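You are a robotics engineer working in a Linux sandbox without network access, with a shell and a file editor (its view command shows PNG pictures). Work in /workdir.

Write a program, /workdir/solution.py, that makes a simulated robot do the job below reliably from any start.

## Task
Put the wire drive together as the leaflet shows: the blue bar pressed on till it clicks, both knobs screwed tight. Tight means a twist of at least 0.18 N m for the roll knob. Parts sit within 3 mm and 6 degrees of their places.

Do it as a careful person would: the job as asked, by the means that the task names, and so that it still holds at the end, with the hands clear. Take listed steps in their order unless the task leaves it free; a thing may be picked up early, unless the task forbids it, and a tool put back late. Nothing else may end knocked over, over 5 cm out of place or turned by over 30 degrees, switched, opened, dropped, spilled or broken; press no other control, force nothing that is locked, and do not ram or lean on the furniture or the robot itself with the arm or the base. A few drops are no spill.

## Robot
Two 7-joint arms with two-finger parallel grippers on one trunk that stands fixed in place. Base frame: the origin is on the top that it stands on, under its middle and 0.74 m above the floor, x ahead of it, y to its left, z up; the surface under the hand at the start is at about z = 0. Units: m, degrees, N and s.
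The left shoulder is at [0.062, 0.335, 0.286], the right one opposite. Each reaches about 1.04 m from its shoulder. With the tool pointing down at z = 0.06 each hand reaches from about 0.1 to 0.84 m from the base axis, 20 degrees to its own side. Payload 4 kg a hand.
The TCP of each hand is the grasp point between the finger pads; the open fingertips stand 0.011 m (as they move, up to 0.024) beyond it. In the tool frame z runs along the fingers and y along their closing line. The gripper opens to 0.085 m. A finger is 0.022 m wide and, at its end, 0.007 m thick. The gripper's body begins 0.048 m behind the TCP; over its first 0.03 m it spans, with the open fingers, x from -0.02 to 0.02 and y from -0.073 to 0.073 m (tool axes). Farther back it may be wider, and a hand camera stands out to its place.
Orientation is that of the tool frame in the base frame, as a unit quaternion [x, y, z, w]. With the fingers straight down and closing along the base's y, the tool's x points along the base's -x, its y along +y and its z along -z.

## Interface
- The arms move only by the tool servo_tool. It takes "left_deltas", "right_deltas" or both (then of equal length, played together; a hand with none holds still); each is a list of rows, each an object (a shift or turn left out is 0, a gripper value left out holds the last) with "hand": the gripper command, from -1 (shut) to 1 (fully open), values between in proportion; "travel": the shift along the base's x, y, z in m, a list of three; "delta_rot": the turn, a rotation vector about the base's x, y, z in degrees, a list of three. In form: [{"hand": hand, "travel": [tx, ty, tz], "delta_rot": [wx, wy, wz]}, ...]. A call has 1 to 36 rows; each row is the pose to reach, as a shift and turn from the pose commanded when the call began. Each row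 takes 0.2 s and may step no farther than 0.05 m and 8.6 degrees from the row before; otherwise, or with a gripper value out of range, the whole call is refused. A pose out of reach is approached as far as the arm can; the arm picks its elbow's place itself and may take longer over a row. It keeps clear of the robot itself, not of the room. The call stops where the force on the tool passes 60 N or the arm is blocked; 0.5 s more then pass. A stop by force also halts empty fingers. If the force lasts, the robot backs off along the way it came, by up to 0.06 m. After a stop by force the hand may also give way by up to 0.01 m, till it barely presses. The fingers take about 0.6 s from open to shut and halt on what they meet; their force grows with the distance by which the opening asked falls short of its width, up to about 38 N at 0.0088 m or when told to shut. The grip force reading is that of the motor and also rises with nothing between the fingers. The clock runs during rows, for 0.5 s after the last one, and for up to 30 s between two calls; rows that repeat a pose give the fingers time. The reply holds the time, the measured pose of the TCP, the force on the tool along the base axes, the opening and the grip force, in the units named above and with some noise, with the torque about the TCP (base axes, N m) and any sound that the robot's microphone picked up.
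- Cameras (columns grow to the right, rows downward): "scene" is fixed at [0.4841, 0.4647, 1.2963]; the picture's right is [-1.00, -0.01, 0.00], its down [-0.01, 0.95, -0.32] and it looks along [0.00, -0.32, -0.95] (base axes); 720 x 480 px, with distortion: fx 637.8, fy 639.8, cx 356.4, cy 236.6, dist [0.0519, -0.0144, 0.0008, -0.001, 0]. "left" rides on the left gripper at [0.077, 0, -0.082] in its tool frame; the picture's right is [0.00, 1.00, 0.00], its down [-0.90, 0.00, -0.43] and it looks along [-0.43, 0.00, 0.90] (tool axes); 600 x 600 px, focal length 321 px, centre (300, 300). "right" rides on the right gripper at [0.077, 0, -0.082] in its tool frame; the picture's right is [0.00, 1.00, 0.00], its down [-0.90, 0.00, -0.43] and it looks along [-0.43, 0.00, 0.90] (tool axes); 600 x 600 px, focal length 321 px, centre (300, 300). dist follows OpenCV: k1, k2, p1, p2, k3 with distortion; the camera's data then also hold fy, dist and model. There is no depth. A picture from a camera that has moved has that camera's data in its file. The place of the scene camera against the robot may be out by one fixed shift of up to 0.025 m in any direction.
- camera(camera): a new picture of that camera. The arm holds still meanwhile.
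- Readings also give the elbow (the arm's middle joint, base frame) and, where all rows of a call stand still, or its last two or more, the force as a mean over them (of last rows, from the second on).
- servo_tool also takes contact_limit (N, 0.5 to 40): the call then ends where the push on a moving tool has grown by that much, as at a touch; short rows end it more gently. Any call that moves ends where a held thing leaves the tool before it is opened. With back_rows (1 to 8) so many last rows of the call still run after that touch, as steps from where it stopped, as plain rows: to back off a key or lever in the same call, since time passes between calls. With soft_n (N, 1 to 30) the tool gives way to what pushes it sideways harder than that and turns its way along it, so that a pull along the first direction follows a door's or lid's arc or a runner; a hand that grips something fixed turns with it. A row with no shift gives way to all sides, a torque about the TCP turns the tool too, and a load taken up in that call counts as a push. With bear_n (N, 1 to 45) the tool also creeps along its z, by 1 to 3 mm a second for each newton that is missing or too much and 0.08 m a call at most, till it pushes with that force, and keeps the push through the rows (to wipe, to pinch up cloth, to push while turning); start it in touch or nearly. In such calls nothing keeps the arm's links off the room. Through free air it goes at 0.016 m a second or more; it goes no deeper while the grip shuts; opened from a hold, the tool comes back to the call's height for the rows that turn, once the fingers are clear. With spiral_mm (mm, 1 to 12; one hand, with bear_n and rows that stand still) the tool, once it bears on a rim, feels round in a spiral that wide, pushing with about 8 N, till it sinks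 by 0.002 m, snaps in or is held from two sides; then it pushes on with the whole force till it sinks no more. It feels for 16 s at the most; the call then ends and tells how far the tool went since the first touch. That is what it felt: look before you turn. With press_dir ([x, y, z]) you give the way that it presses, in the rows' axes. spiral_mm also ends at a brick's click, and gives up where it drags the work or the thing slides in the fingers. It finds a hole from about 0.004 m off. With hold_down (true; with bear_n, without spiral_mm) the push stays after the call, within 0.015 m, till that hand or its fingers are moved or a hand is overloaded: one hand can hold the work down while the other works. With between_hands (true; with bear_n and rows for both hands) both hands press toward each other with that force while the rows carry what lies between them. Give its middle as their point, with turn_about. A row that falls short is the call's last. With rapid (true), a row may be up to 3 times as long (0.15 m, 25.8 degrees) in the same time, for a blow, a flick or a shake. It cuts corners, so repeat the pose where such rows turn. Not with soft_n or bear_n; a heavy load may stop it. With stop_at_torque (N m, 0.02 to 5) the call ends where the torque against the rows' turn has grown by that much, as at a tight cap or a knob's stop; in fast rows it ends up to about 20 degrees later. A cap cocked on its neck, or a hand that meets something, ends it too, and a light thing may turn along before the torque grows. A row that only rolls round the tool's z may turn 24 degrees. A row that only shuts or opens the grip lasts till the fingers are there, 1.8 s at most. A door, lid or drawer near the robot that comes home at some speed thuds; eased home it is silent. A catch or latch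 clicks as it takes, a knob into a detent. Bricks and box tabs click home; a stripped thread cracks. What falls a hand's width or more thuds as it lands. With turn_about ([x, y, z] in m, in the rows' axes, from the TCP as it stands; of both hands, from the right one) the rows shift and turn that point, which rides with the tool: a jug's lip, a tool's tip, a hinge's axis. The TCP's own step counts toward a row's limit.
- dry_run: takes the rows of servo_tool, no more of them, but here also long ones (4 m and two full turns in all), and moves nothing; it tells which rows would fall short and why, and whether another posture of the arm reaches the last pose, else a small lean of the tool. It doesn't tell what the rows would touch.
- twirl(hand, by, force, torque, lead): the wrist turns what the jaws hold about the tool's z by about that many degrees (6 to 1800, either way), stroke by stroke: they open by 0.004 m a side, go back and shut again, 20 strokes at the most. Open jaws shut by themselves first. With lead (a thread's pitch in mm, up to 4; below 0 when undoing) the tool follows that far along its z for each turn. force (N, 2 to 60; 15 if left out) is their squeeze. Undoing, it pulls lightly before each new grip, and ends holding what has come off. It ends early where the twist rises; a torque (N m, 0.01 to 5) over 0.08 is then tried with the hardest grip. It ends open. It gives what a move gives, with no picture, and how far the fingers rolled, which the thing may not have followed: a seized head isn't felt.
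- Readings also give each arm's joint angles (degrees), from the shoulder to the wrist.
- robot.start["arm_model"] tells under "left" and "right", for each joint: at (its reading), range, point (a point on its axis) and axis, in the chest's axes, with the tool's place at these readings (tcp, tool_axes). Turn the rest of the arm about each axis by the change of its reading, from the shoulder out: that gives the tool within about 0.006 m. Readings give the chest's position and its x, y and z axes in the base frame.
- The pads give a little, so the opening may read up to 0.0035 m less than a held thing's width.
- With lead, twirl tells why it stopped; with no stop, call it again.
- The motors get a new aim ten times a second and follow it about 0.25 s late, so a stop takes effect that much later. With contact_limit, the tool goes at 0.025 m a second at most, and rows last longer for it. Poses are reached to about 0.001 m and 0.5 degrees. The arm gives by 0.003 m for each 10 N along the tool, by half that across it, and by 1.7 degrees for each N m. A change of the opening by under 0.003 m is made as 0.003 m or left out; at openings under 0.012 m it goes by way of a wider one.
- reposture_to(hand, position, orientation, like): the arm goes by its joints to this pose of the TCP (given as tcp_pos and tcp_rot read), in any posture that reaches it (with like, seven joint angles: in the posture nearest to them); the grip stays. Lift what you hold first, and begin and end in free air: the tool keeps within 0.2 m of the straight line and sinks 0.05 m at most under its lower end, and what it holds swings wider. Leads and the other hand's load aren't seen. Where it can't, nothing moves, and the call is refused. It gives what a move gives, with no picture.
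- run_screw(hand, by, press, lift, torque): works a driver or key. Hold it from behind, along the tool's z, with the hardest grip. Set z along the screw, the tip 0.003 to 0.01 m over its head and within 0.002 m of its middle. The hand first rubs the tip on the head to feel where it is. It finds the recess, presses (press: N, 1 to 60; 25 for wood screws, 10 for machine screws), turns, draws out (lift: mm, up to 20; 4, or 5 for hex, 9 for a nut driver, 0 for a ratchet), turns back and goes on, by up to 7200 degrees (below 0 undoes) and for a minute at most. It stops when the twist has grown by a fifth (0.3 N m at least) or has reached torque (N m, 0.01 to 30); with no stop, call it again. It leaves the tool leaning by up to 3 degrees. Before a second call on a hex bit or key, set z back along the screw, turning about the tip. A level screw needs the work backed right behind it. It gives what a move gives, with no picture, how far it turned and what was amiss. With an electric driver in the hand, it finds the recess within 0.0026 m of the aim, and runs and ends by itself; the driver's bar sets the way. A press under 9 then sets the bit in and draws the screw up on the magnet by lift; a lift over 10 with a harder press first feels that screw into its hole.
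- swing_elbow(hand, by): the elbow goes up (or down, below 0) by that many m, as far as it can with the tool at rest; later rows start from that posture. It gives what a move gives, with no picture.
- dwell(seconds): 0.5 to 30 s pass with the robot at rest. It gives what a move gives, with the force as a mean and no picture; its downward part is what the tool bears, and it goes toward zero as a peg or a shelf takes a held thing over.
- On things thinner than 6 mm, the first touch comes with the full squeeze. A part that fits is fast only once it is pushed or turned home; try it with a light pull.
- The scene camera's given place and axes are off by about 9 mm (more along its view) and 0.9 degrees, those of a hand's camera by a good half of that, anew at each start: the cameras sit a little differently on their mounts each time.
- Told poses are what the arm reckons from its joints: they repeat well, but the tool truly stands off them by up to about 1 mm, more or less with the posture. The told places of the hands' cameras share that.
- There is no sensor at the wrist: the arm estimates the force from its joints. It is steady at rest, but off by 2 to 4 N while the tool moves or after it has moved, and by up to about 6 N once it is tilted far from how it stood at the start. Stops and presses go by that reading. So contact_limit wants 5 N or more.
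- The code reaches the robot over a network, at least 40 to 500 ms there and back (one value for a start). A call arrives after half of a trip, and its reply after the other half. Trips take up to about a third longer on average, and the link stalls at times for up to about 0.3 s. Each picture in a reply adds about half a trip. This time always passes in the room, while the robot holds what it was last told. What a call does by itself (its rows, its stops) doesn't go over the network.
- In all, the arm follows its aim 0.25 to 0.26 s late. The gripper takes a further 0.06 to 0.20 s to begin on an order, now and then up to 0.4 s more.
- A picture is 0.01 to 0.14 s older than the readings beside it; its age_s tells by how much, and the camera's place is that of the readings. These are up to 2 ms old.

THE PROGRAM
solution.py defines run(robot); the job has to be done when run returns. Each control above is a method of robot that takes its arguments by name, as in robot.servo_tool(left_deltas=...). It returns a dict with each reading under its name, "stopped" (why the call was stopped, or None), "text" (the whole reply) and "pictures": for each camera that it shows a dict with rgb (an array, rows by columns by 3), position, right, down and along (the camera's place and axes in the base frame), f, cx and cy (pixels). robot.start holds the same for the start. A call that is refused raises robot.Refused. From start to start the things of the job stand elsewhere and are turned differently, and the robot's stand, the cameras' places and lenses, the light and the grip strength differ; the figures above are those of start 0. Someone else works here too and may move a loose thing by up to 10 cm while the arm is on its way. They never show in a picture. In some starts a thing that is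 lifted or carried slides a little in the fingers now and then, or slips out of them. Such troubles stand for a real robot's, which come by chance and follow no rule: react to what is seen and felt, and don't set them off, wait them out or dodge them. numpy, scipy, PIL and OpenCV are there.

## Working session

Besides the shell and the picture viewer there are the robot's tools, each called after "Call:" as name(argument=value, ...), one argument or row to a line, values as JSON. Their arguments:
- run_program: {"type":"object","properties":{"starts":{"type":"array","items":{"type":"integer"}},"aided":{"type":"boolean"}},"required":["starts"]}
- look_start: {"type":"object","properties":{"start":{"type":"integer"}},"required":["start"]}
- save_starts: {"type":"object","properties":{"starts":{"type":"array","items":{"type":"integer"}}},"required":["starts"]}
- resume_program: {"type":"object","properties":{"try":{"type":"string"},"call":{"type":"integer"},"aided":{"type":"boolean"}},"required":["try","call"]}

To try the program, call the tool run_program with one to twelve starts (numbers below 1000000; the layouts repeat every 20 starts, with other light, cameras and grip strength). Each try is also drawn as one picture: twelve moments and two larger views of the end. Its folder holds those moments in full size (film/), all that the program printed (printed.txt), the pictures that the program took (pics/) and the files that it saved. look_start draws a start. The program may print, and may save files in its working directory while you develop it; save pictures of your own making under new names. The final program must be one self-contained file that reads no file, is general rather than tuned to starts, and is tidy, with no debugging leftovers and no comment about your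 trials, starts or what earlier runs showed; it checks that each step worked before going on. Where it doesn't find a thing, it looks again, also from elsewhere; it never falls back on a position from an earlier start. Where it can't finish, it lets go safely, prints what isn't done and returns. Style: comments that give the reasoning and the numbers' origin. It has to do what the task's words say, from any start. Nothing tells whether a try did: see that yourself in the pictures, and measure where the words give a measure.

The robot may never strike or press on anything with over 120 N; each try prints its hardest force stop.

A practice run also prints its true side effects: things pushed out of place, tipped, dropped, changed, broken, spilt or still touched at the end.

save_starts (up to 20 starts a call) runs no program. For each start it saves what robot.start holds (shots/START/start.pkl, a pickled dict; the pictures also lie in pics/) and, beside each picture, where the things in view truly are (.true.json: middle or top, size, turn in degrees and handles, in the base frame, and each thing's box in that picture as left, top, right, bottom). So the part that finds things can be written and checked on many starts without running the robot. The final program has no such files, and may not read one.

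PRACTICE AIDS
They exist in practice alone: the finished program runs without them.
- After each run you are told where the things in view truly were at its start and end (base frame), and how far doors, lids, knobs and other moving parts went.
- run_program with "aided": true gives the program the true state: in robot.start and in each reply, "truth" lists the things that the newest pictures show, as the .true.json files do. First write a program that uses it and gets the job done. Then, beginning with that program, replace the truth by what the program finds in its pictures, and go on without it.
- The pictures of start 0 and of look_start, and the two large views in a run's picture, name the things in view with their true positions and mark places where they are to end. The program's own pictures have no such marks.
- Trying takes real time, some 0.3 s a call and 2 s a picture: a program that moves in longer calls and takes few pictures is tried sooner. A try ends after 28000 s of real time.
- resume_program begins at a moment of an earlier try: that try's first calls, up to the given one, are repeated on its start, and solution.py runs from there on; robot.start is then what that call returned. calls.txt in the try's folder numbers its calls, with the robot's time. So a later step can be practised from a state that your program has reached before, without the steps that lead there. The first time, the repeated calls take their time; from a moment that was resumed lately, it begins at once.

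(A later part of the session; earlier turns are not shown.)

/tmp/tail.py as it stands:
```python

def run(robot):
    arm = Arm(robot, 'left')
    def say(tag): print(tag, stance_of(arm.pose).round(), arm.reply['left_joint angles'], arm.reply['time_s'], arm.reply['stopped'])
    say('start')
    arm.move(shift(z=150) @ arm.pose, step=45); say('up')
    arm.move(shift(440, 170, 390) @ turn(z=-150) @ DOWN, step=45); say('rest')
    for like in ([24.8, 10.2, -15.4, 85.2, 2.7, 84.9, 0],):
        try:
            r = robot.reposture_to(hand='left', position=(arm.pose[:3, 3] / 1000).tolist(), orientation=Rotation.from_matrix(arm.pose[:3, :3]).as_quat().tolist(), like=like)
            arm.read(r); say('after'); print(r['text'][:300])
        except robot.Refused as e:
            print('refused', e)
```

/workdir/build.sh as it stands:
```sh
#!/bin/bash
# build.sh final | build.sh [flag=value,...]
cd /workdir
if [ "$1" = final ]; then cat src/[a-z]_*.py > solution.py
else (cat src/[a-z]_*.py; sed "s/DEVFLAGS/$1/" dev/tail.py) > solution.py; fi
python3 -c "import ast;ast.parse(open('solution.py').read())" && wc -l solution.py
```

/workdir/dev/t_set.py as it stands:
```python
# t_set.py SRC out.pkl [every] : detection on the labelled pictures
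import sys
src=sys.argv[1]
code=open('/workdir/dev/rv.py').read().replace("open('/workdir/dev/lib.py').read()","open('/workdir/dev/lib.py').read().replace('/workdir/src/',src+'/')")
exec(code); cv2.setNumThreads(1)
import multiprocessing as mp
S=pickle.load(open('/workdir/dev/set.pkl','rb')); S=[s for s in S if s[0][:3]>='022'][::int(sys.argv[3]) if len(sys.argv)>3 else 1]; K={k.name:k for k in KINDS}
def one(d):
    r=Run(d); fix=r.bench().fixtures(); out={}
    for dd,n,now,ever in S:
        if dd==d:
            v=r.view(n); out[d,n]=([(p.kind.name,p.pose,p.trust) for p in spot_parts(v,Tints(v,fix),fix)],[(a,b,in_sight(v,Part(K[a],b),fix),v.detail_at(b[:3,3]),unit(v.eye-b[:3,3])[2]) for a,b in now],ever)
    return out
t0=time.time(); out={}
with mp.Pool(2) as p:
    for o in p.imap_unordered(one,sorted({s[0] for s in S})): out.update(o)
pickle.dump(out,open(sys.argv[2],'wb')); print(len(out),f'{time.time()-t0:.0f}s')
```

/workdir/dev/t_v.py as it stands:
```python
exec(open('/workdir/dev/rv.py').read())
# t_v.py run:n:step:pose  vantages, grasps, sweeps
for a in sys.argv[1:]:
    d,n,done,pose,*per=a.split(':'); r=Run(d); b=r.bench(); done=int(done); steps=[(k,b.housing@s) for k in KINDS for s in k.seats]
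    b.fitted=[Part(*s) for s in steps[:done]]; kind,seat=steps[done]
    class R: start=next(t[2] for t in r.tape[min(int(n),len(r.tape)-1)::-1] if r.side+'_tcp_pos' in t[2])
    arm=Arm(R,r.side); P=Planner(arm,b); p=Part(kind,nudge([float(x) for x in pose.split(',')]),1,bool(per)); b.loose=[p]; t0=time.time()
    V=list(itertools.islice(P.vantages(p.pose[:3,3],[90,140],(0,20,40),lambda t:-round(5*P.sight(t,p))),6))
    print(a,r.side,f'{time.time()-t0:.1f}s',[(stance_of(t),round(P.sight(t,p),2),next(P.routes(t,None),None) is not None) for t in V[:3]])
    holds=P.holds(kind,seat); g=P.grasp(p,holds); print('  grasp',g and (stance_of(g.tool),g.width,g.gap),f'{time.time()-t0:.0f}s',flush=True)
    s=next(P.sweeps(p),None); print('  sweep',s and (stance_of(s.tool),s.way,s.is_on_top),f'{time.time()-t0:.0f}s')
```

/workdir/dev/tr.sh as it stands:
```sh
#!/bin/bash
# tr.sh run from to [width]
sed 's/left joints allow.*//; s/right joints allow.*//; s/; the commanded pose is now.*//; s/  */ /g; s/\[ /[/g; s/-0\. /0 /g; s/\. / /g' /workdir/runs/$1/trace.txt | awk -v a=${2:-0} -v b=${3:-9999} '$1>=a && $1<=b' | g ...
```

```bash
cd /workdir; python3 dev/t_v.py 029_start404:950:6:32.7,-176.8,13.4,-16.8,84.8,18.1 029_start405:724:2:334.2,-120.8,6,0,0,-36.3 029_start405:724:2:335,-119,11,0,0,-36.3:p
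```

```text
029_start404:950:6:32.7,-176.8,13.4,-16.8,84.8,18.1 right 0.5s [(array([  50.4, -151.6,   98. ,  -16.3,   11.5,  -90. ]), np.float64(1.0), True), (array([  50.4, -151.6,   98. ,  -16.3,   11.5, -120. ]), np.float64(1.0), True), (array([  50.4, -151.6,   98. ,  -16.3,   11.5,  -60. ]), np.float64(1.0), True)]
  grasp (array([  49. , -170. ,   27.7,  -17.2,   41.6, -157.5]), np.float64(27.0), 10.0) 1s
  sweep (array([  40.2, -138.8,   37.5,  -31.8,   31.8,  150. ]), array([-12.9, -48.3,   0. ]), False) 2s
029_start405:724:2:334.2,-120.8,6,0,0,-36.3 right 0.5s [(array([ 364.8, -124.6,   90.6,    2.4,   19.9,  -90. ]), np.float64(0.93), True), (array([ 364.8, -124.6,   90.6,    2.4,   19.9,  -60. ]), np.float64(0.93), True), (array([ 353.1, -145.1,   90.6,   15.8,   12.3,  -90. ]), np.float64(0.93), True)]
  grasp (array([ 337.4, -123.2,   27.1,   -0. ,   -0. ,  -36.3]), np.float64(36.0), 10.0) 1s
  sweep (array([ 348.5, -122.6,   35.9,    0. ,    0. ,  120. ]), array([ 25. , -43.3,   0. ]), True) 9s
029_start405:724:2:335,-119,11,0,0,-36.3:p right 0.5s [(array([ 335., -119.,  101.,    0.,    0.,  150.]), np.float64(0.98), True), (array([ 365.6, -122.7,   95.6,    2.4,   19.9,  -90. ]), np.float64(0.98), True), (array([ 365.6, -122.7,   95.6,    2.4,   19.9,  -60. ]), np.float64(0.98), True)]
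  grasp (array([ 338.5, -122.6,   31.6,   -0. ,   -0. ,  -46.3]), np.float64(35.86300913130284), 10.0) 3s
  sweep (array([ 349.3, -120.8,   40.9,    0. ,    0. ,  120. ]), array([ 25. , -43.3,   0. ]), True) 10s
```

```bash
cd /workdir; ./build.sh ""; rm -rf /tmp/s1; cp -r src /tmp/s1; nohup python3 dev/t_set.py /tmp/s1 /tmp/dR.pkl 1 > /tmp/dR.log 2>&1 &
```

```text
2192 solution.py
```

Call:
run_program(
  starts=[500,501,502,503,504,505,506,507,508,509,510,511],
)

```text
start 500: the program ran to its end; ended at 1273 s after 469 calls; force stops 0; side effects: none; picture: runs/030_start500/film.png
truly, at the start (base frame, m): drive roll middle [0.586, -0.111, 0.006], turned 59.0 degrees; pressure roll middle [0.393, 0.044, 0.006], turned -6.0 degrees; drive roll middle [0.267, 0.137, 0.006], turned 83.0 degrees; pressure roll middle [0.36, 0.1, 0.006], turned -108.0 degrees; wire guide middle [0.643, -0.129, 0.013], turned -128.0 degrees; roll knob middle [0.705, -0.105, 0.016], turned -89.0 degrees; roll knob middle [0.291, 0.031, 0.016], turned -168.0 degrees; keeper bar middle [0.38, -0.04, 0.008], turned 81.0 degrees; leaflet middle [0.592, -0.31, 0.133], turned 173.0 degrees
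truly, at the end (base frame, m): drive roll middle [0.564, 0.019, 0.067], turned 89.0 degrees; pressure roll middle [0.496, -0.016, 0.067], turned -125.0 degrees; drive roll middle [0.496, 0.019, 0.067], turned -1.0 degrees; pressure roll middle [0.564, -0.016, 0.067], turned -74.0 degrees; wire guide middle [0.53, 0.0, 0.071], turned 0.0 degrees; roll knob middle [0.564, 0.019, 0.088], turned 146.0 degrees; roll knob middle [0.496, 0.019, 0.088], turned 106.0 degrees; keeper bar middle [0.53, -0.016, 0.082], turned 0.0 degrees; leaflet middle [0.592, -0.31, 0.133], turned 173.0 degrees
469 calls, 1852 s; ['the fingers missed the pressure roll', 'the keeper bar has slid too far in the fingers']

start 501: the program ran to its end; ended at 993 s after 374 calls; force stops 0; side effects: none; picture: runs/030_start501/film.png
truly, at the start (base frame, m): drive roll middle [0.693, -0.054, 0.006], turned -162.0 degrees; pressure roll middle [0.35, -0.092, 0.006], turned 158.0 degrees; drive roll middle [0.278, -0.075, 0.006], turned 16.0 degrees; pressure roll middle [0.485, 0.153, 0.006], turned -42.0 degrees; wire guide middle [0.792, -0.008, 0.013], turned 88.0 degrees; roll knob middle [0.701, 0.027, 0.016], turned -88.0 degrees; roll knob middle [0.461, -0.063, 0.016], turned 86.0 degrees; keeper bar middle [0.176, 0.058, 0.008], turned 126.0 degrees; leaflet middle [0.612, -0.256, 0.133], turned 171.0 degrees
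truly, at the end (base frame, m): drive roll middle [0.564, 0.069, 0.067], turned 88.0 degrees; pressure roll middle [0.496, 0.035, 0.067], turned 35.0 degrees; drive roll middle [0.496, 0.069, 0.067], turned -92.0 degrees; pressure roll middle [0.564, 0.034, 0.067], turned 164.0 degrees; wire guide middle [0.53, 0.05, 0.071], turned 180.0 degrees; roll knob middle [0.496, 0.069, 0.088], turned -148.0 degrees; roll knob middle [0.564, 0.069, 0.088], turned 68.0 degrees; keeper bar middle [0.53, 0.035, 0.082], turned -180.0 degrees; leaflet middle [0.612, -0.256, 0.133], turned 171.0 degrees
374 calls, 1358 s; ['the fingers missed the drive roll']

start 502: the program ran to its end; ended at 1095 s after 1109 calls; force stops 0; side effects: none; picture: runs/030_start502/film.png
truly, at the start (base frame, m): drive roll middle [0.453, 0.261, 0.006], turned 3.0 degrees; pressure roll middle [0.387, 0.21, 0.006], turned 148.0 degrees; drive roll middle [0.283, 0.066, 0.006], turned 130.0 degrees; pressure roll middle [0.508, -0.076, 0.006], turned 44.0 degrees; wire guide middle [0.671, -0.016, 0.013], turned -108.0 degrees; roll knob middle [0.614, 0.039, 0.016], turned 156.0 degrees; roll knob middle [0.387, -0.105, 0.016], turned -101.0 degrees; keeper bar middle [0.175, -0.089, 0.008], turned -80.0 degrees; leaflet middle [0.454, -0.271, 0.133], turned -178.0 degrees
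truly, at the end (base frame, m): drive roll middle [0.453, 0.261, 0.006], turned 3.0 degrees; pressure roll middle [0.387, 0.21, 0.006], turned 148.0 degrees; drive roll middle [0.283, 0.066, 0.006], turned 130.0 degrees; pressure roll middle [0.508, -0.076, 0.006], turned 44.0 degrees; wire guide middle [0.3, -0.1, 0.013], turned -141.0 degrees; roll knob middle [0.614, 0.039, 0.016], turned 156.0 degrees; roll knob middle [0.387, -0.105, 0.016], turned -101.0 degrees; keeper bar middle [0.175, -0.089, 0.008], turned -80.0 degrees; leaflet middle [0.454, -0.271, 0.133], turned -178.0 degrees
Stopped: the wire guide could not be fitted: the wire guide is not where it was. Not done: wire guide, drive roll, pressure roll, keeper bar, roll knob
1109 calls, 1889 s; ['no way to take the wire guide was found', 'the wire guide is not where it was', 'Unfinished the wire guide could not be fitted: the wire guide is not where it was']

start 503: the program ran to its end; ended at 1056 s after 407 calls; force stops 0; side effects: none; picture: runs/030_start503/film.png
truly, at the start (base frame, m): drive roll middle [0.769, -0.016, 0.006], turned -126.0 degrees; pressure roll middle [0.388, -0.121, 0.006], turned -38.0 degrees; drive roll middle [0.418, -0.057, 0.006], turned -139.0 degrees; pressure roll middle [0.665, -0.004, 0.006], turned -24.0 degrees; wire guide middle [0.618, 0.169, 0.013], turned 60.0 degrees; roll knob middle [0.708, 0.087, 0.016], turned 16.0 degrees; roll knob middle [0.54, -0.109, 0.016], turned 33.0 degrees; keeper bar middle [0.268, 0.137, 0.008], turned -10.0 degrees; leaflet middle [0.536, -0.309, 0.133], turned 172.0 degrees
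truly, at the end (base frame, m): drive roll middle [0.496, 0.019, 0.067], turned 178.0 degrees; pressure roll middle [0.496, -0.016, 0.067], turned -155.0 degrees; drive roll middle [0.564, 0.019, 0.067], turned -91.0 degrees; pressure roll middle [0.564, -0.016, 0.067], turned -166.0 degrees; wire guide middle [0.53, 0.0, 0.071], turned 0.0 degrees; roll knob middle [0.496, 0.019, 0.088], turned -98.0 degrees; roll knob middle [0.564, 0.019, 0.088], turned -42.0 degrees; keeper bar middle [0.53, -0.016, 0.082], turned 0.0 degrees; leaflet middle [0.536, -0.309, 0.133], turned 172.0 degrees
407 calls, 1582 s; []

start 504: the program ran to its end; ended at 899 s after 327 calls; force stops 0; side effects: none; picture: runs/030_start504/film.png
truly, at the start (base frame, m): drive roll middle [0.239, 0.116, 0.006], turned -47.0 degrees; pressure roll middle [0.38, -0.053, 0.006], turned -76.0 degrees; drive roll middle [0.492, -0.076, 0.006], turned -14.0 degrees; pressure roll middle [0.153, -0.104, 0.006], turned -166.0 degrees; wire guide middle [0.316, 0.049, 0.013], turned -52.0 degrees; roll knob middle [0.071, 0.095, 0.016], turned 103.0 degrees; roll knob middle [0.358, -0.152, 0.016], turned 146.0 degrees; keeper bar middle [0.382, -0.333, 0.008], turned -2.0 degrees; leaflet middle [0.491, 0.166, 0.133], turned -46.0 degrees
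truly, at the end (base frame, m): drive roll middle [0.224, -0.039, 0.067], turned 43.0 degrees; pressure roll middle [0.297, -0.062, 0.067], turned -3.0 degrees; drive roll middle [0.272, -0.087, 0.067], turned 43.0 degrees; pressure roll middle [0.249, -0.014, 0.067], turned 161.0 degrees; wire guide middle [0.261, -0.05, 0.071], turned -45.0 degrees; roll knob middle [0.272, -0.087, 0.088], turned -110.0 degrees; roll knob middle [0.224, -0.039, 0.088], turned -4.0 degrees; keeper bar middle [0.273, -0.039, 0.082], turned 135.0 degrees; leaflet middle [0.491, 0.166, 0.133], turned -46.0 degrees
327 calls, 1215 s; []

start 505: the program ran to its end; ended at 1073 s after 388 calls; force stops 0; side effects: none; picture: runs/030_start505/film.png
truly, at the start (base frame, m): drive roll middle [0.234, 0.148, 0.006], turned 132.0 degrees; pressure roll middle [0.082, 0.028, 0.006], turned -144.0 degrees; drive roll middle [0.416, -0.18, 0.006], turned 154.0 degrees; pressure roll middle [0.185, -0.099, 0.006], turned -76.0 degrees; wire guide middle [0.319, 0.063, 0.013], turned 173.0 degrees; roll knob middle [0.151, -0.144, 0.016], turned -150.0 degrees; roll knob middle [0.396, -0.098, 0.016], turned -38.0 degrees; keeper bar middle [0.289, -0.314, 0.008], turned -92.0 degrees; leaflet middle [0.492, 0.155, 0.133], turned -47.0 degrees
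truly, at the end (base frame, m): drive roll middle [0.272, -0.087, 0.067], turned 134.0 degrees; pressure roll middle [0.297, -0.063, 0.067], turned -126.0 degrees; drive roll middle [0.224, -0.039, 0.067], turned -136.0 degrees; pressure roll middle [0.249, -0.014, 0.067], turned -99.0 degrees; wire guide middle [0.262, -0.05, 0.071], turned -45.0 degrees; roll knob middle [0.224, -0.039, 0.088], turned 75.0 degrees; roll knob middle [0.272, -0.087, 0.088], turned 137.0 degrees; keeper bar middle [0.273, -0.039, 0.082], turned -45.0 degrees; leaflet middle [0.492, 0.155, 0.133], turned -47.0 degrees
388 calls, 1553 s; ['the fingers missed the drive roll']

start 506: the program ran to its end; ended at 994 s after 353 calls; force stops 0; side effects: none; picture: runs/030_start506/film.png
truly, at the start (base frame, m): drive roll middle [0.655, 0.116, 0.006], turned 1.0 degrees; pressure roll middle [0.57, -0.118, 0.006], turned 176.0 degrees; drive roll middle [0.262, -0.059, 0.006], turned 129.0 degrees; pressure roll middle [0.454, 0.159, 0.006], turned -44.0 degrees; wire guide middle [0.619, -0.114, 0.013], turned 63.0 degrees; roll knob middle [0.566, 0.124, 0.016], turned 12.0 degrees; roll knob middle [0.516, -0.163, 0.016], turned 156.0 degrees; keeper bar middle [0.393, -0.113, 0.008], turned 99.0 degrees; leaflet middle [0.444, -0.315, 0.133], turned 177.0 degrees
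truly, at the end (base frame, m): drive roll middle [0.564, 0.019, 0.067], turned 179.0 degrees; pressure roll middle [0.564, -0.016, 0.067], turned 35.0 degrees; drive roll middle [0.496, 0.019, 0.067], turned 179.0 degrees; pressure roll middle [0.496, -0.015, 0.067], turned 164.0 degrees; wire guide middle [0.53, 0.0, 0.071], turned 0.0 degrees; roll knob middle [0.564, 0.019, 0.088], turned -173.0 degrees; roll knob middle [0.496, 0.019, 0.088], turned 120.0 degrees; keeper bar middle [0.53, -0.016, 0.082], turned 180.0 degrees; leaflet middle [0.444, -0.315, 0.133], turned 177.0 degrees
353 calls, 1379 s; ['the fingers missed the drive roll']

start 507: the program ran to its end; ended at 1400 s after 568 calls; force stops 0; side effects: none; picture: runs/030_start507/film.png
truly, at the start (base frame, m): drive roll middle [0.445, 0.105, 0.006], turned 55.0 degrees; pressure roll middle [0.529, 0.114, 0.006], turned -16.0 degrees; drive roll middle [0.184, -0.058, 0.006], turned -158.0 degrees; pressure roll middle [0.651, -0.04, 0.006], turned 95.0 degrees; wire guide middle [0.637, 0.092, 0.013], turned 39.0 degrees; roll knob middle [0.654, -0.101, 0.016], turned -28.0 degrees; roll knob middle [0.219, 0.012, 0.016], turned -71.0 degrees; keeper bar middle [0.342, -0.05, 0.008], turned -42.0 degrees; leaflet middle [0.57, -0.302, 0.133], turned -173.0 degrees
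truly, at the end (base frame, m): drive roll middle [0.564, 0.019, 0.067], turned 88.0 degrees; pressure roll middle [0.496, -0.015, 0.067], turned -167.0 degrees; drive roll middle [0.496, 0.019, 0.067], turned 179.0 degrees; pressure roll middle [0.564, -0.016, 0.067], turned -8.0 degrees; wire guide middle [0.53, 0.0, 0.071], turned 180.0 degrees; roll knob middle [0.564, 0.019, 0.088], turned -65.0 degrees; roll knob middle [0.496, 0.019, 0.088], turned -100.0 degrees; keeper bar middle [0.53, -0.016, 0.082], turned 0.0 degrees; leaflet middle [0.57, -0.302, 0.133], turned -173.0 degrees
568 calls, 2235 s; ['the wire guide slipped out', 'the wire guide does not go into its place', 'the drive roll slipped out']

start 508: the program ran to its end; ended at 1010 s after 403 calls; force stops 0; side effects: none; picture: runs/030_start508/film.png
truly, at the start (base frame, m): drive roll middle [0.414, 0.049, 0.006], turned 150.0 degrees; pressure roll middle [0.735, -0.027, 0.006], turned -14.0 degrees; drive roll middle [0.342, 0.146, 0.006], turned -76.0 degrees; pressure roll middle [0.226, 0.132, 0.006], turned 12.0 degrees; wire guide middle [0.685, -0.044, 0.013], turned 154.0 degrees; roll knob middle [0.72, 0.079, 0.016], turned -143.0 degrees; roll knob middle [0.264, -0.075, 0.016], turned 54.0 degrees; keeper bar middle [0.358, -0.046, 0.008], turned -164.0 degrees; leaflet middle [0.527, -0.265, 0.133], turned -180.0 degrees
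truly, at the end (base frame, m): drive roll middle [0.564, 0.019, 0.067], turned -2.0 degrees; pressure roll middle [0.564, -0.016, 0.067], turned -129.0 degrees; drive roll middle [0.496, 0.019, 0.067], turned -91.0 degrees; pressure roll middle [0.496, -0.016, 0.067], turned -95.0 degrees; wire guide middle [0.53, 0.0, 0.071], turned 179.0 degrees; roll knob middle [0.564, 0.019, 0.088], turned 160.0 degrees; roll knob middle [0.496, 0.019, 0.088], turned -13.0 degrees; keeper bar middle [0.53, -0.016, 0.082], turned 0.0 degrees; leaflet middle [0.527, -0.265, 0.133], turned -180.0 degrees
403 calls, 1462 s; ['the drive roll slipped out']

start 509: the program ran to its end; ended at 843 s after 325 calls; force stops 0; side effects: none; picture: runs/030_start509/film.png
truly, at the start (base frame, m): drive roll middle [0.693, 0.01, 0.006], turned 75.0 degrees; pressure roll middle [0.572, -0.1, 0.006], turned 59.0 degrees; drive roll middle [0.372, 0.192, 0.006], turned -68.0 degrees; pressure roll middle [0.429, -0.136, 0.006], turned -72.0 degrees; wire guide middle [0.562, -0.157, 0.013], turned 127.0 degrees; roll knob middle [0.876, -0.02, 0.016], turned 102.0 degrees; roll knob middle [0.328, 0.032, 0.016], turned -150.0 degrees; keeper bar middle [0.206, -0.007, 0.008], turned -24.0 degrees; leaflet middle [0.446, -0.308, 0.133], turned 173.0 degrees
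truly, at the end (base frame, m): drive roll middle [0.564, 0.019, 0.067], turned 88.0 degrees; pressure roll middle [0.564, -0.015, 0.067], turned -74.0 degrees; drive roll middle [0.496, 0.019, 0.067], turned 179.0 degrees; pressure roll middle [0.496, -0.015, 0.067], turned 158.0 degrees; wire guide middle [0.53, 0.0, 0.071], turned 180.0 degrees; roll knob middle [0.496, 0.019, 0.088], turned 127.0 degrees; roll knob middle [0.564, 0.019, 0.088], turned 172.0 degrees; keeper bar middle [0.53, -0.015, 0.082], turned 0.0 degrees; leaflet middle [0.446, -0.308, 0.133], turned 173.0 degrees
325 calls, 1153 s; []

start 510: the program ran to its end; ended at 1029 s after 364 calls; force stops 0; side effects: none; picture: runs/030_start510/film.png
truly, at the start (base frame, m): drive roll middle [0.764, 0.059, 0.006], turned -21.0 degrees; pressure roll middle [0.747, 0.253, 0.006], turned 37.0 degrees; drive roll middle [0.513, 0.145, 0.006], turned 155.0 degrees; pressure roll middle [0.44, 0.133, 0.006], turned 131.0 degrees; wire guide middle [0.716, 0.167, 0.013], turned -98.0 degrees; roll knob middle [0.731, -0.022, 0.016], turned -95.0 degrees; roll knob middle [0.672, -0.059, 0.016], turned 138.0 degrees; keeper bar middle [0.25, 0.03, 0.008], turned -68.0 degrees; leaflet middle [0.565, -0.221, 0.133], turned -173.0 degrees
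truly, at the end (base frame, m): drive roll middle [0.546, 0.069, 0.067], turned 179.0 degrees; pressure roll middle [0.546, 0.035, 0.067], turned -135.0 degrees; drive roll middle [0.614, 0.069, 0.067], turned -2.0 degrees; pressure roll middle [0.614, 0.034, 0.067], turned -16.0 degrees; wire guide middle [0.58, 0.05, 0.071], turned 1.0 degrees; roll knob middle [0.546, 0.069, 0.088], turned -111.0 degrees; roll knob middle [0.614, 0.069, 0.088], turned -140.0 degrees; keeper bar middle [0.58, 0.035, 0.082], turned 0.0 degrees; leaflet middle [0.565, -0.221, 0.133], turned -173.0 degrees
364 calls, 1406 s; ['the wire guide has slid too far in the fingers']

start 511: the program ran to its end; ended at 1276 s after 501 calls; force stops 0; side effects: none; picture: runs/030_start511/film.png
truly, at the start (base frame, m): drive roll middle [0.753, -0.03, 0.006], turned 176.0 degrees; pressure roll middle [0.831, 0.088, 0.006], turned -23.0 degrees; drive roll middle [0.222, 0.08, 0.006], turned 57.0 degrees; pressure roll middle [0.56, -0.086, 0.006], turned -92.0 degrees; wire guide middle [0.635, 0.075, 0.013], turned 5.0 degrees; roll knob middle [0.682, -0.109, 0.016], turned 33.0 degrees; roll knob middle [0.578, 0.086, 0.016], turned -135.0 degrees; keeper bar middle [0.412, 0.164, 0.008], turned 144.0 degrees; leaflet middle [0.547, -0.29, 0.133], turned 167.0 degrees
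truly, at the end (base frame, m): drive roll middle [0.564, 0.019, 0.067], turned 179.0 degrees; pressure roll middle [0.496, -0.015, 0.067], turned 8.0 degrees; drive roll middle [0.496, 0.019, 0.067], turned -91.0 degrees; pressure roll middle [0.564, -0.016, 0.067], turned -78.0 degrees; wire guide middle [0.53, 0.0, 0.071], turned 0.0 degrees; roll knob middle [0.496, 0.019, 0.088], turned -14.0 degrees; roll knob middle [0.564, 0.019, 0.088], turned 167.0 degrees; keeper bar middle [0.53, -0.016, 0.082], turned -180.0 degrees; leaflet middle [0.547, -0.29, 0.133], turned 167.0 degrees
501 calls, 2187 s; ['the pressure roll slipped out', 'the fingers missed the pressure roll', 'the roll knob slipped out']
```

```bash
cd /workdir; cat /tmp/dR.log; dev/tr.sh 030_start502 30 125 210 | grep -v "grip->\|pic"
```

```text
1101 2075s
 30 follow-> True t49 T[485.5 46.9 149.3 0 0.2 0.1] q7 95 w85.3 F[-1.4, 0.6, -0.1] Tz0.11 
 33 follow-> True t55 T[486.3 48.4 280.2 0 0.1 150.2] q7 -40 w85.3 F[-0.5, 1.1, -0.4] Tz0.01 
 34 housing_in-> [P[483.3 52.7 11 0 0 0.1], 1.00] 
 34 housing_in-> [P[483.1 52.5 11.3 0 0 0.1], 0.99] 
 34 housing_in-> [P[476.7 51.8 9 0 0 -0.1], 0.72] 
 34 housing_in-> [P[478.1 44.7 5.6 0 0 -0.8], 0.65] 
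 34 housing_in-> [P[490.2 49.3 3.3 0 0 -0.4], 0.63] 
 34 housing_in-> [P[477.1 51.3 11.2 0 0 0.1], 0.99] 
 34 calibrate-> [P[-0.5 -8.5 8.5 0.1 0.2 -0.3], P[480.8 48.9 0 0 0 0.4], [1.00, 0.99, 1.00, 0.98, 0.98, 0.99]] 
 34 trace_leaflet-> P[456.7 -179.8 0 0 0 -177 ] 
 36 follow-> True t59 T[579.9 152.3 151.2 -18.3 8.3 179.9] q7 -46 w85.3 F[-0.3, 0.3, -0.4] Tz0.08 
 39 follow-> True t65 T[391.1 155.6 151.8 -19.4 -3.9 -30.4] q7 -166 w85.3 F[-1.4, 2.3, 0.0] Tz0.2 
 41 dry left hand would fall short: row 3, 4 (row 3: joint 1 at its end (1 is at the shoulder); short by 0.054 m and 58.0 degrees; another posture of the arm reaches the last pose)
 42 dry left hand would fall short: row 1, 2, 5 (row 1: joint 1, 7 at its end (1 is at the shoulder); short by 0.074 m and 11.0 degrees; another posture of the arm reaches the last pose)
 43 dry left hand would fall short: row 5 (row 5: joint 1 at its end (1 is at the shoulder); short by 0.112 m and 36.0 degrees; another posture of the arm reaches the last pose)
 44 dry left hand would fall short: row 1, 2, 3, 4, 5 (row 1: joint 1, 7 at its end (1 is at the shoulder); short by 0.074 m and 11.0 degrees; another posture of the arm reaches the last pose)
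 45 dry left hand would fall short: row 3, 4 (row 3: joint 1 at its end (1 is at the shoulder); short by 0.043 m and 27.0 degrees; another posture of the arm reaches the last pose)
 46 dry left hand would fall short: row 1, 2, 5 (row 1: joint 1, 7 at its end (1 is at the shoulder); short by 0.019 m and 9.0 degrees; another posture of the arm reaches the last pose)
 47 dry left hand would fall short: row 3, 4 (row 3: joint 1 at its end (1 is at the shoulder); short by 0.054 m and 66.0 degrees; another posture of the arm reaches the last pose)
 48 dry left hand would fall short: row 1, 2, 6 (row 1: joint 1, 7 at its end (1 is at the shoulder); short by 0.074 m and 11.0 degrees; another posture of the arm reaches the last pose)
 49 dry left hand would fall short: row 5 (row 5: joint 1 at its end (1 is at the shoulder); short by 0.112 m and 50.0 degrees; another posture of the arm reaches the last pose)
 50 dry left hand would fall short: row 1, 2, 3, 4, 5 (row 1: joint 1, 7 at its end (1 is at the shoulder); short by 0.074 m and 11.0 degrees; another posture of the arm reaches the last pose)
 51 dry left hand would fall short: row 3, 4 (row 3: joint 1 at its end (1 is at the shoulder); short by 0.044 m and 30.0 degrees; another posture of the arm reaches the last pose)
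 52 dry left hand would fall short: row 1, 2, 6 (row 1: joint 1, 7 at its end (1 is at the shoulder); short by 0.019 m and 9.0 degrees; another posture of the arm reaches the last pose)
 53 dry left hand would fall short: row 3, 4 (row 3: joint 1 at its end (1 is at the shoulder); short by 0.055 m and 74.0 degrees; another posture of the arm reaches the last pose)
 54 dry left hand would fall short: row 1, 2, 5, 6 (row 1: joint 1, 7 at its end (1 is at the shoulder); short by 0.074 m and 11.0 degrees; another posture of the arm reaches the last pose)
 55 dry left hand would fall short: row 5 (row 5: joint 1 at its end (1 is at the shoulder); short by 0.111 m and 74.0 degrees; another posture of the arm reaches the last pose)
 56 dry left hand would fall short: row 1, 2, 3, 4, 5 (row 1: joint 1, 7 at its end (1 is at the shoulder); short by 0.074 m and 11.0 degrees; another posture of the arm reaches the last pose)
 57 dry left hand would fall short: row 3, 4 (row 3: joint 1 at its end (1 is at the shoulder); short by 0.046 m and 37.0 degrees; another posture of the arm reaches the last pose)
 58 dry left hand would fall short: row 1, 2, 6 (row 1: joint 1, 7 at its end (1 is at the shoulder); short by 0.019 m and 9.0 degrees; another posture of the arm reaches the last pose)
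 59 dry left hand would fall short: row 2, 3, 4 (row 2: joint 1 at its end (1 is at the shoulder); short by 0.004 m and 5.0 degrees; another posture of the arm reaches the last pose)
 60 dry left hand would fall short: row 1, 2, 3, 4, 5, 6 (row 1: joint 1, 7 at its end (1 is at the shoulder); short by 0.082 m and 14.0 degrees; another posture of the arm reaches the last pose)
 61 dry left hand would fall short: row 4, 5 (row 4: joint 1 at its end (1 is at the shoulder); short by 0.012 m and 30.0 degrees; another posture of the arm reaches the last pose)
 62 dry left hand would fall short: row 1, 2, 3, 4, 5 (row 1: joint 1, 7 at its end (1 is at the shoulder); short by 0.082 m and 14.0 degrees; another posture of the arm reaches the last pose)
 63 dry left hand would fall short: row 3, 4 (row 3: joint 1 at its end (1 is at the shoulder); short by 0.056 m and 44.0 degrees; another posture of the arm reaches the last pose)
 64 dry left hand would fall short: row 1, 2, 6 (row 1: joint 1, 7 at its end (1 is at the shoulder); short by 0.023 m and 11.0 degrees; another posture of the arm reaches the last pose)
 65 dry left hand would fall short: row 3, 4 (row 3: joint 1 at its end (1 is at the shoulder); short by 0.02 m and 23.0 degrees; another posture of the arm reaches the last pose)
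 66 dry left hand would fall short: row 1, 2, 5 (row 1: joint 1, 7 at its end (1 is at the shoulder); short by 0.05 m and 6.0 degrees; another posture of the arm reaches the last pose)
 67 dry left hand would fall short: row 4 (row 4: joint 1 at its end (1 is at the shoulder); short by 0.068 m and 17.0 degrees; another posture of the arm reaches the last pose)
 68 dry left hand would fall short: row 1, 2, 3, 4 (row 1: joint 1, 7 at its end (1 is at the shoulder); short by 0.05 m and 6.0 degrees; another posture of the arm reaches the last pose)
 69 dry left hand would fall short: row 4 (row 4: joint 1 at its end (1 is at the shoulder); short by 0.084 m and 60.0 degrees; another posture of the arm reaches the last pose)
 70 dry left hand would fall short: row 1, 5 (row 1: joint 1, 7 at its end (1 is at the shoulder); short by 0.004 m and 2.0 degrees; another posture of the arm reaches the last pose)
 71 dry left hand would fall short: row 3, 4 (row 3: joint 1 at its end (1 is at the shoulder); short by 0.021 m and 29.0 degrees; another posture of the arm reaches the last pose)
 72 dry left hand would fall short: row 1, 2, 6 (row 1: joint 1, 7 at its end (1 is at the shoulder); short by 0.05 m and 6.0 degrees; another posture of the arm reaches the last pose)
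 73 dry left hand would fall short: row 5 (row 5: joint 1 at its end (1 is at the shoulder); short by 0.067 m and 26.0 degrees; another posture of the arm reaches the last pose)
 74 dry left hand would fall short: row 1, 2, 3, 4, 5 (row 1: joint 1, 7 at its end (1 is at the shoulder); short by 0.05 m and 6.0 degrees; another posture of the arm reaches the last pose)
 75 dry left hand would fall short: row 4 (row 4: joint 1 at its end (1 is at the shoulder); short by 0.085 m and 74.0 degrees; another posture of the arm reaches the last pose)
 76 dry left hand would fall short: row 1, 6 (row 1: joint 1, 7 at its end (1 is at the shoulder); short by 0.004 m and 2.0 degrees; another posture of the arm reaches the last pose)
 77 dry left hand would fall short: row 3, 4 (row 3: joint 1 at its end (1 is at the shoulder); short by 0.008 m and 5.0 degrees; another posture of the arm reaches the last pose)
 78 dry left hand would fall short: row 1, 2, 5 (row 1: joint 1, 7 at its end (1 is at the shoulder); short by 0.056 m and 5.0 degrees; another posture of the arm reaches the last pose)
 79 dry left hand would fall short: row 4 (row 4: joint 1 at its end (1 is at the shoulder); short by 0.073 m and 7.0 degrees; another posture of the arm reaches the last pose)
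 80 dry left hand would fall short: row 1, 2, 3, 4 (row 1: joint 1, 7 at its end (1 is at the shoulder); short by 0.056 m and 5.0 degrees; another posture of the arm reaches the last pose)
 81 dry left hand would fall short: row 4 (row 4: joint 1 at its end (1 is at the shoulder); short by 0.076 m and 35.0 degrees; another posture of the arm reaches the last pose)
 82 dry left hand would fall short: row 5 (row 5: joint 1 at its end (1 is at the shoulder); short by 0.075 m and 6.0 degrees; another posture of the arm reaches the last pose)
 83 dry left hand would fall short: row 3, 4 (row 3: joint 1 at its end (1 is at the shoulder); short by 0.008 m and 6.0 degrees; another posture of the arm reaches the last pose)
 84 dry left hand would fall short: row 1, 2, 5 (row 1: joint 1, 7 at its end (1 is at the shoulder); short by 0.056 m and 5.0 degrees; another posture of the arm reaches the last pose)
 85 dry left hand would fall short: row 4 (row 4: joint 1 at its end (1 is at the shoulder); short by 0.073 m and 8.0 degrees; another posture of the arm reaches the last pose)
 86 dry left hand would fall short: row 1, 2, 3, 4 (row 1: joint 1, 7 at its end (1 is at the shoulder); short by 0.056 m and 5.0 degrees; another posture of the arm reaches the last pose)
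 87 dry left hand would fall short: row 4 (row 4: joint 1 at its end (1 is at the shoulder); short by 0.077 m and 42.0 degrees; another posture of the arm reaches the last pose)
 88 dry left hand would fall short: row 5 (row 5: joint 1 at its end (1 is at the shoulder); short by 0.075 m and 7.0 degrees; another posture of the arm reaches the last pose)
 89 dry left hand would fall short: row 3, 4 (row 3: joint 1 at its end (1 is at the shoulder); short by 0.061 m and 41.0 degrees; another posture of the arm reaches the last pose)
 90 dry left hand would fall short: row 1, 2, 5 (row 1: joint 1, 7 at its end (1 is at the shoulder); short by 0.089 m and 12.0 degrees; another posture of the arm reaches the last pose)
 91 dry left hand would fall short: row 4 (row 4: joint 1 at its end (1 is at the shoulder); short by 0.13 m and 26.0 degrees; another posture of the arm reaches the last pose)
 92 dry left hand would fall short: row 1, 2, 3, 4 (row 1: joint 1, 7 at its end (1 is at the shoulder); short by 0.089 m and 12.0 degrees; another posture of the arm reaches the last pose)
 93 dry left hand would fall short: row 3, 4 (row 3: joint 1 at its end (1 is at the shoulder); short by 0.041 m and 18.0 degrees; another posture of the arm reaches the last pose)
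 94 dry left hand would fall short: row 1, 2, 5 (row 1: joint 1, 7 at its end (1 is at the shoulder); short by 0.038 m and 9.0 degrees; another posture of the arm reaches the last pose)
 95 dry left hand would fall short: row 3, 4 (row 3: joint 1 at its end (1 is at the shoulder); short by 0.061 m and 48.0 degrees; another posture of the arm reaches the last pose)
 96 dry left hand would fall short: row 1, 2, 5 (row 1: joint 1, 7 at its end (1 is at the shoulder); short by 0.089 m and 12.0 degrees; another posture of the arm reaches the last pose)
 97 dry left hand would fall short: row 4 (row 4: joint 1 at its end (1 is at the shoulder); short by 0.13 m and 31.0 degrees; another posture of the arm reaches the last pose)
 98 dry left hand would fall short: row 1, 2, 3, 4 (row 1: joint 1, 7 at its end (1 is at the shoulder); short by 0.089 m and 12.0 degrees; another posture of the arm reaches the last pose)
 99 dry left hand would fall short: row 3, 4 (row 3: joint 1 at its end (1 is at the shoulder); short by 0.042 m and 22.0 degrees; another posture of the arm reaches the last pose)
100 dry left hand would fall short: row 1, 2, 5 (row 1: joint 1, 7 at its end (1 is at the shoulder); short by 0.038 m and 9.0 degrees; another posture of the arm reaches the last pose)
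101 dry left hand would fall short: row 2 (row 2: joint 1 at its end (1 is at the shoulder); short by 0.072 m and 43.0 degrees; another posture of the arm reaches the last pose)
102 dry left hand would fall short: row 1, 2, 4 (row 1: joint 1, 7 at its end (1 is at the shoulder); short by 0.056 m and 5.0 degrees; another posture of the arm reaches the last pose)
103 dry left hand would fall short: row 3 (row 3: joint 1 at its end (1 is at the shoulder); short by 0.073 m and 6.0 degrees; another posture of the arm reaches the last pose)
104 dry left hand would fall short: row 1, 2, 3 (row 1: joint 1, 7 at its end (1 is at the shoulder); short by 0.056 m and 5.0 degrees; another posture of the arm reaches the last pose)
105 dry left hand would fall short: row 2 (row 2: joint 1 at its end (1 is at the shoulder); short by 0.076 m and 28.0 degrees; another posture of the arm reaches the last pose)
106 dry left hand would fall short: row 4 (row 4: joint 1 at its end (1 is at the shoulder); short by 0.075 m and 4.0 degrees; another posture of the arm reaches the last pose)
107 dry left hand would fall short: row 3, 4 (row 3: joint 1 at its end (1 is at the shoulder); short by 0.008 m and 8.0 degrees; another posture of the arm reaches the last pose)
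108 dry left hand would fall short: row 1, 2, 5 (row 1: joint 1, 7 at its end (1 is at the shoulder); short by 0.056 m and 5.0 degrees; another posture of the arm reaches the last pose)
109 dry left hand would fall short: row 4 (row 4: joint 1 at its end (1 is at the shoulder); short by 0.072 m and 10.0 degrees; another posture of the arm reaches the last pose)
110 dry left hand would fall short: row 1, 2, 3, 4 (row 1: joint 1, 7 at its end (1 is at the shoulder); short by 0.056 m and 5.0 degrees; another posture of the arm reaches the last pose)
111 dry left hand would fall short: row 4 (row 4: joint 1 at its end (1 is at the shoulder); short by 0.077 m and 48.0 degrees; another posture of the arm reaches the last pose)
112 dry left hand would fall short: row 5 (row 5: joint 1 at its end (1 is at the shoulder); short by 0.075 m and 7.0 degrees; another posture of the arm reaches the last pose)
112 update-> [<drive roll P[453.2 259.7 6 0 0 2.6] d0.7>, <pressure roll P[387.1 207.9 6 0 0 -9.5] d0.6>, <roll knob P[615.4 38.5 15.5 0 0 0 ] d0.6>, <wire guide P[673.2 -15.7 13 0 0 69.5] d0.6>, <pressure roll
112 update-> [<pressure roll P[387.2 208.9 6 0 0 9.9] d0.7>, <drive roll P[453.2 260.3 6 0 0 3.2] d0.7>, <drive roll P[285.1 63.8 6 0 0 40.5] d0.6>, <pressure roll P[511.1 -76.8 6 0 0 1.8] d0.6>, <wire guide P[
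112 update-> [<drive roll P[284.9 64.7 6 0 0 40.3] d0.7>, <pressure roll P[386.6 209.5 6 0 0 4.6] d0.6>, <drive roll P[453 261.3 6 0 0 4.1] d0.6>, <keeper bar P[177.1 -91.5 7.8 0 0 99.9] d0.6>, <roll knob P[389
112 update-> [<pressure roll P[510.1 -76.9 6 0 0 -9.3] d0.9>, <drive roll P[284.1 63.2 6 0 0 41.1] d0.8>, <roll knob P[614.4 38.9 15.5 0 0 0 ] d0.8>, <wire guide P[672.1 -15.3 13 0 0 72.9] d0.8>, <pressure roll
112 update-> [<pressure roll P[509.9 -76.9 6 0 0 -8.6] d1.3>, <pressure roll P[386.5 207.7 6 0 0 -2.8] d1.0>, <wire guide P[671.6 -15.5 13 0 0 75.4] d0.9>, <roll knob P[614.1 38.8 15.5 0 0 0 ] d0.9>] 
112 update-> [<roll knob P[614.4 39 15.5 0 0 0 ] d1.3>, <pressure roll P[510 -76.9 6 0 0 -8.7] d1.1>, <roll knob P[388.7 -106.4 15.5 0 0 0 ] d0.9>, <drive roll P[284.6 63.4 6 0 0 41.2] d0.9>, <pressure roll P[3
112 update-> [<roll knob P[614.7 39.4 15.5 0 0 0 ] d1.2>, <pressure roll P[510.2 -77 6 0 0 2.5] d1.1>, <drive roll P[284.6 63.8 6 0 0 41.7] d1.0>, <roll knob P[388.9 -106 15.5 0 0 0 ] d0.8>] 
112 update-> [<pressure roll P[510 -77 6 0 0 4.1] d1.2>, <wire guide P[671.9 -14.8 13 0 0 79.2] d0.9>, <roll knob P[388.6 -106.3 15.5 0 0 0 ] d0.8>] 
112 update-> [<roll knob P[614.7 38.9 15.5 0 0 0 ] d0.9>, <pressure roll P[510.1 -77.2 6 0 0 9.6] d0.9>, <drive roll P[452.7 259.5 6 0 0 3.6] d0.7>, <pressure roll P[386.7 207.9 6 0 0 0 ] d0.7>, <drive roll P[2
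112 update-> [<roll knob P[615.2 38.7 15.5 0 0 0 ] d1.2>, <wire guide P[672.4 -16.1 13 0 0 74.6] d1.1>, <pressure roll P[510.4 -78.3 6 0 0 0.1] d0.7>, <pressure roll P[386.2 208 6 0 0 4.2] d0.6>, <drive roll P[
112 update-> [<pressure roll P[387 209.8 6 0 0 -8.9] d1.5>, <drive roll P[284.8 64.6 6 0 0 40.9] d1.3>, <roll knob P[389.5 -105.5 15.5 0 0 0 ] d0.8>, <drive roll P[453.1 261.2 6 0 0 3.6] d0.5>] 
112 install wire guide P[480.8 48.9 71 0 0 0.4] 
112 find wire guide P[480.8 48.9 71 0 0 0.4] 
112 -> <wire guide P[672.4 -16.1 13 0 0 74.6] d1.1> 
112 approach <wire guide P[672.4 -16.1 13 0 0 74.6] d1.1> 
112 grasp-> G(T[672.4 -16.1 33 0 0 -105.4] w12+10 direct)  
114 dry left hand would fall short: row 2, 3 (row 2: joint 1 at its end (1 is at the shoulder); short by 0.094 m and 23.0 degrees; another posture of the arm reaches the last pose)
115 dry left hand would fall short: row 1, 2, 3, 4 (row 1: joint 1, 7 at its end (1 is at the shoulder); short by 0.07 m and 4.0 degrees; another posture of the arm reaches the last pose)
116 dry left hand would fall short: row 2, 3 (row 2: joint 1 at its end (1 is at the shoulder); short by 0.094 m and 6.0 degrees; another posture of the arm reaches the last pose)
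117 dry left hand would fall short: row 1, 2, 3 (row 1: joint 1, 7 at its end (1 is at the shoulder); short by 0.07 m and 4.0 degrees; another posture of the arm reaches the last pose)
118 dry left hand would fall short: row 2, 3 (row 2: joint 1 at its end (1 is at the shoulder); short by 0.091 m and 16.0 degrees; another posture of the arm reaches the last pose)
119 dry left hand would fall short: row 3, 4 (row 3: joint 1 at its end (1 is at the shoulder); short by 0.09 m and 4.0 degrees; another posture of the arm reaches the last pose)
119 grasp-> G(T[672.4 -16.1 33 0 0 164.6] w18+10 direct)  
119 look_at <wire guide P[672.4 -16.1 13 0 0 74.6] d1.1> 90 
120 dry left hand would fall short: row 2 (row 2: joint 1 at its end (1 is at the shoulder); short by 0.095 m and 26.0 degrees; another posture of the arm reaches the last pose)
121 dry left hand would fall short: row 1, 2, 4 (row 1: joint 1, 7 at its end (1 is at the shoulder); short by 0.07 m and 4.0 degrees; another posture of the arm reaches the last pose)
122 dry left hand would fall short: row 3 (row 3: joint 1 at its end (1 is at the shoulder); short by 0.095 m and 7.0 degrees; another posture of the arm reaches the last pose)
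123 dry left hand would fall short: row 1, 2, 3 (row 1: joint 1, 7 at its end (1 is at the shoulder); short by 0.07 m and 4.0 degrees; another posture of the arm reaches the last pose)
124 dry left hand would fall short: row 2 (row 2: joint 1 at its end (1 is at the shoulder); short by 0.092 m and 19.0 degrees; another posture of the arm reaches the last pose)
125 dry left hand would fall short: row 4 (row 4: joint 1 at its end (1 is at the shoulder); short by 0.091 m and 4.0 degrees; another posture of the arm reaches the last pose)
```

```bash
cd /workdir; cat dev/t_q.py; python3 dev/t_q.py 030_start502 10 41 | cut -c1-170; python3 - <<'EOF'
import pickle
s=pickle.load(open('/workdir/runs/030_start502/log.pkl','rb'))[0]
for side in ('left','right'):
    m=s['arm_model'][side]
    print([ (j['range']) for j in m['joints']] if 'joints' in m else m.keys())
EOF
cat dev/kin.py | head -40
```

```text
exec(open('/workdir/dev/rv.py').read())
r=Run(sys.argv[1]); s=r.side
for n in range(int(sys.argv[2]),int(sys.argv[3])):
    name,k,rep=r.tape[n-1]
    if s+'_joint angles' in rep and name not in('dry_run','camera'):
        class R: start=rep
        a=Arm(R,s); print(n,name[:5],stance_of(a.pose).round(),np.array(rep[s+'_joint angles']).round(),'elbow',(np.array(rep[s+'_elbow'])*1000).round(),'model q7 %.0f'%(-a.outward*a.roll_at(a.pose)))
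11 servo [300. 170. 390.   0.  -0.   0.] [122. -19.  64.  96.  18.  92. 122.] elbow [138. 439. 685.] model q7 145
13 servo [300. 170. 390.   0.  -0.   0.] [122. -19.  64.  96.  18.  92. 122.] elbow [138. 439. 685.] model q7 145
15 servo [300. 170. 390.   0.  -0.   0.] [122. -19.  64.  96.  18.  92. 122.] elbow [138. 439. 685.] model q7 145
17 servo [486.  47. 280.  -0.  -0.  60.] [175. -52.  94.  75.  52.  96.  49.] elbow [387. 345. 551.] model q7 86
20 servo [486.  47. 150.  -0.   0.  60.] [174. -61. 100.  88.  60.  82.  42.] elbow [424. 353. 497.] model q7 86
23 servo [486.  47. 150.   0.   0. 150.] [176. -57. 106.  88.  55.  78. -45.] elbow [409. 344. 521.] model q7 -4
26 servo [ 487.   47.  150.   -0.    0. -120.] [ 175.  -57.  106.   88.   55.   78. -134.] elbow [409. 345. 521.] model q7 -94
29 servo [486.  47. 151.   0.   0.   7.] [175. -74.  82.  88.  74.  98.  88.] elbow [461. 356. 410.] model q7 139
30 servo [486.  47. 149.  -0.   0.   0.] [175. -74.  82.  88.  74.  98.  95.] elbow [462. 356. 407.] model q7 146
33 servo [486.  48. 280.   0.   0. 150.] [176. -51.  96.  74.  51.  95. -40.] elbow [383. 343. 555.] model q7 -4
36 servo [580. 152. 151. -18.   8. 180.] [155. -68.  99.  76.  48.  80. -46.] elbow [416. 485. 450.] model q7 0
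39 servo [391. 156. 152. -19.  -4. -30.] [ 150.  -23.  130.  126.    0.   29. -166.] elbow [208. 396. 674.] model q7 -137
dict_keys(['at', 'range', 'point', 'axis', 'slides', 'tcp', 'tool_axes'])
dict_keys(['at', 'range', 'point', 'axis', 'slides', 'tcp', 'tool_axes'])
import numpy as np
from scipy.spatial.transform import Rotation as Rot
class Kin:
    def __init__(s,start,h):
        m=start['arm_model'][h]
        C=np.array(start['chest axes']).T; c=np.array(start['chest position'])
        s.q0=np.radians(m['at']); s.lim=np.radians(m['range'])
        s.pt=np.array(m['point'])@C.T+c; s.ax=np.array(m['axis'])@C.T
        s.ax/=np.linalg.norm(s.ax,axis=1)[:,None]
        s.p=C@m['tcp']+c; s.R=C@np.array(m['tool_axes']).T
    def fk(s,q):
        R=np.eye(3); t=np.zeros(3); P=[];A=[]
        for i in range(7):
            P.append(R@s.pt[i]+t); A.append(R@s.ax[i])
            Ri=Rot.from_rotvec(s.ax[i]*(q[i]-s.q0[i])).as_matrix()
            t=t+R@(s.pt[i]-Ri@s.pt[i]); R=R@Ri
        return R@s.p+t,R@s.R,np.array(P),np.array(A)
    def ik(s,p,R,q,pref=None,it=80):
        q=np.array(q,float)
        for _ in range(it):
            p1,R1,P,A=s.fk(q)
            e=np.r_[p-p1,0.3*Rot.from_matrix(R@R1.T).as_rotvec()]
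            J=np.vstack([np.cross(A,p1-P).T,0.3*A.T])
            Ji=J.T@np.linalg.inv(J@J.T+1e-5*np.eye(6))
            dq=Ji@e
            if pref is not None:
                g=np.zeros(7); g[2]=pref-q[2]; dq+=0.3*(np.eye(7)-Ji@J)@g
            m=np.abs(dq).max()
            if m>0.3: dq*=0.3/m
            q=np.clip(q+dq,s.lim[:,0]+.03,s.lim[:,1]-.03)
            if m<1e-5: break
        return q,np.linalg.norm(e)
```

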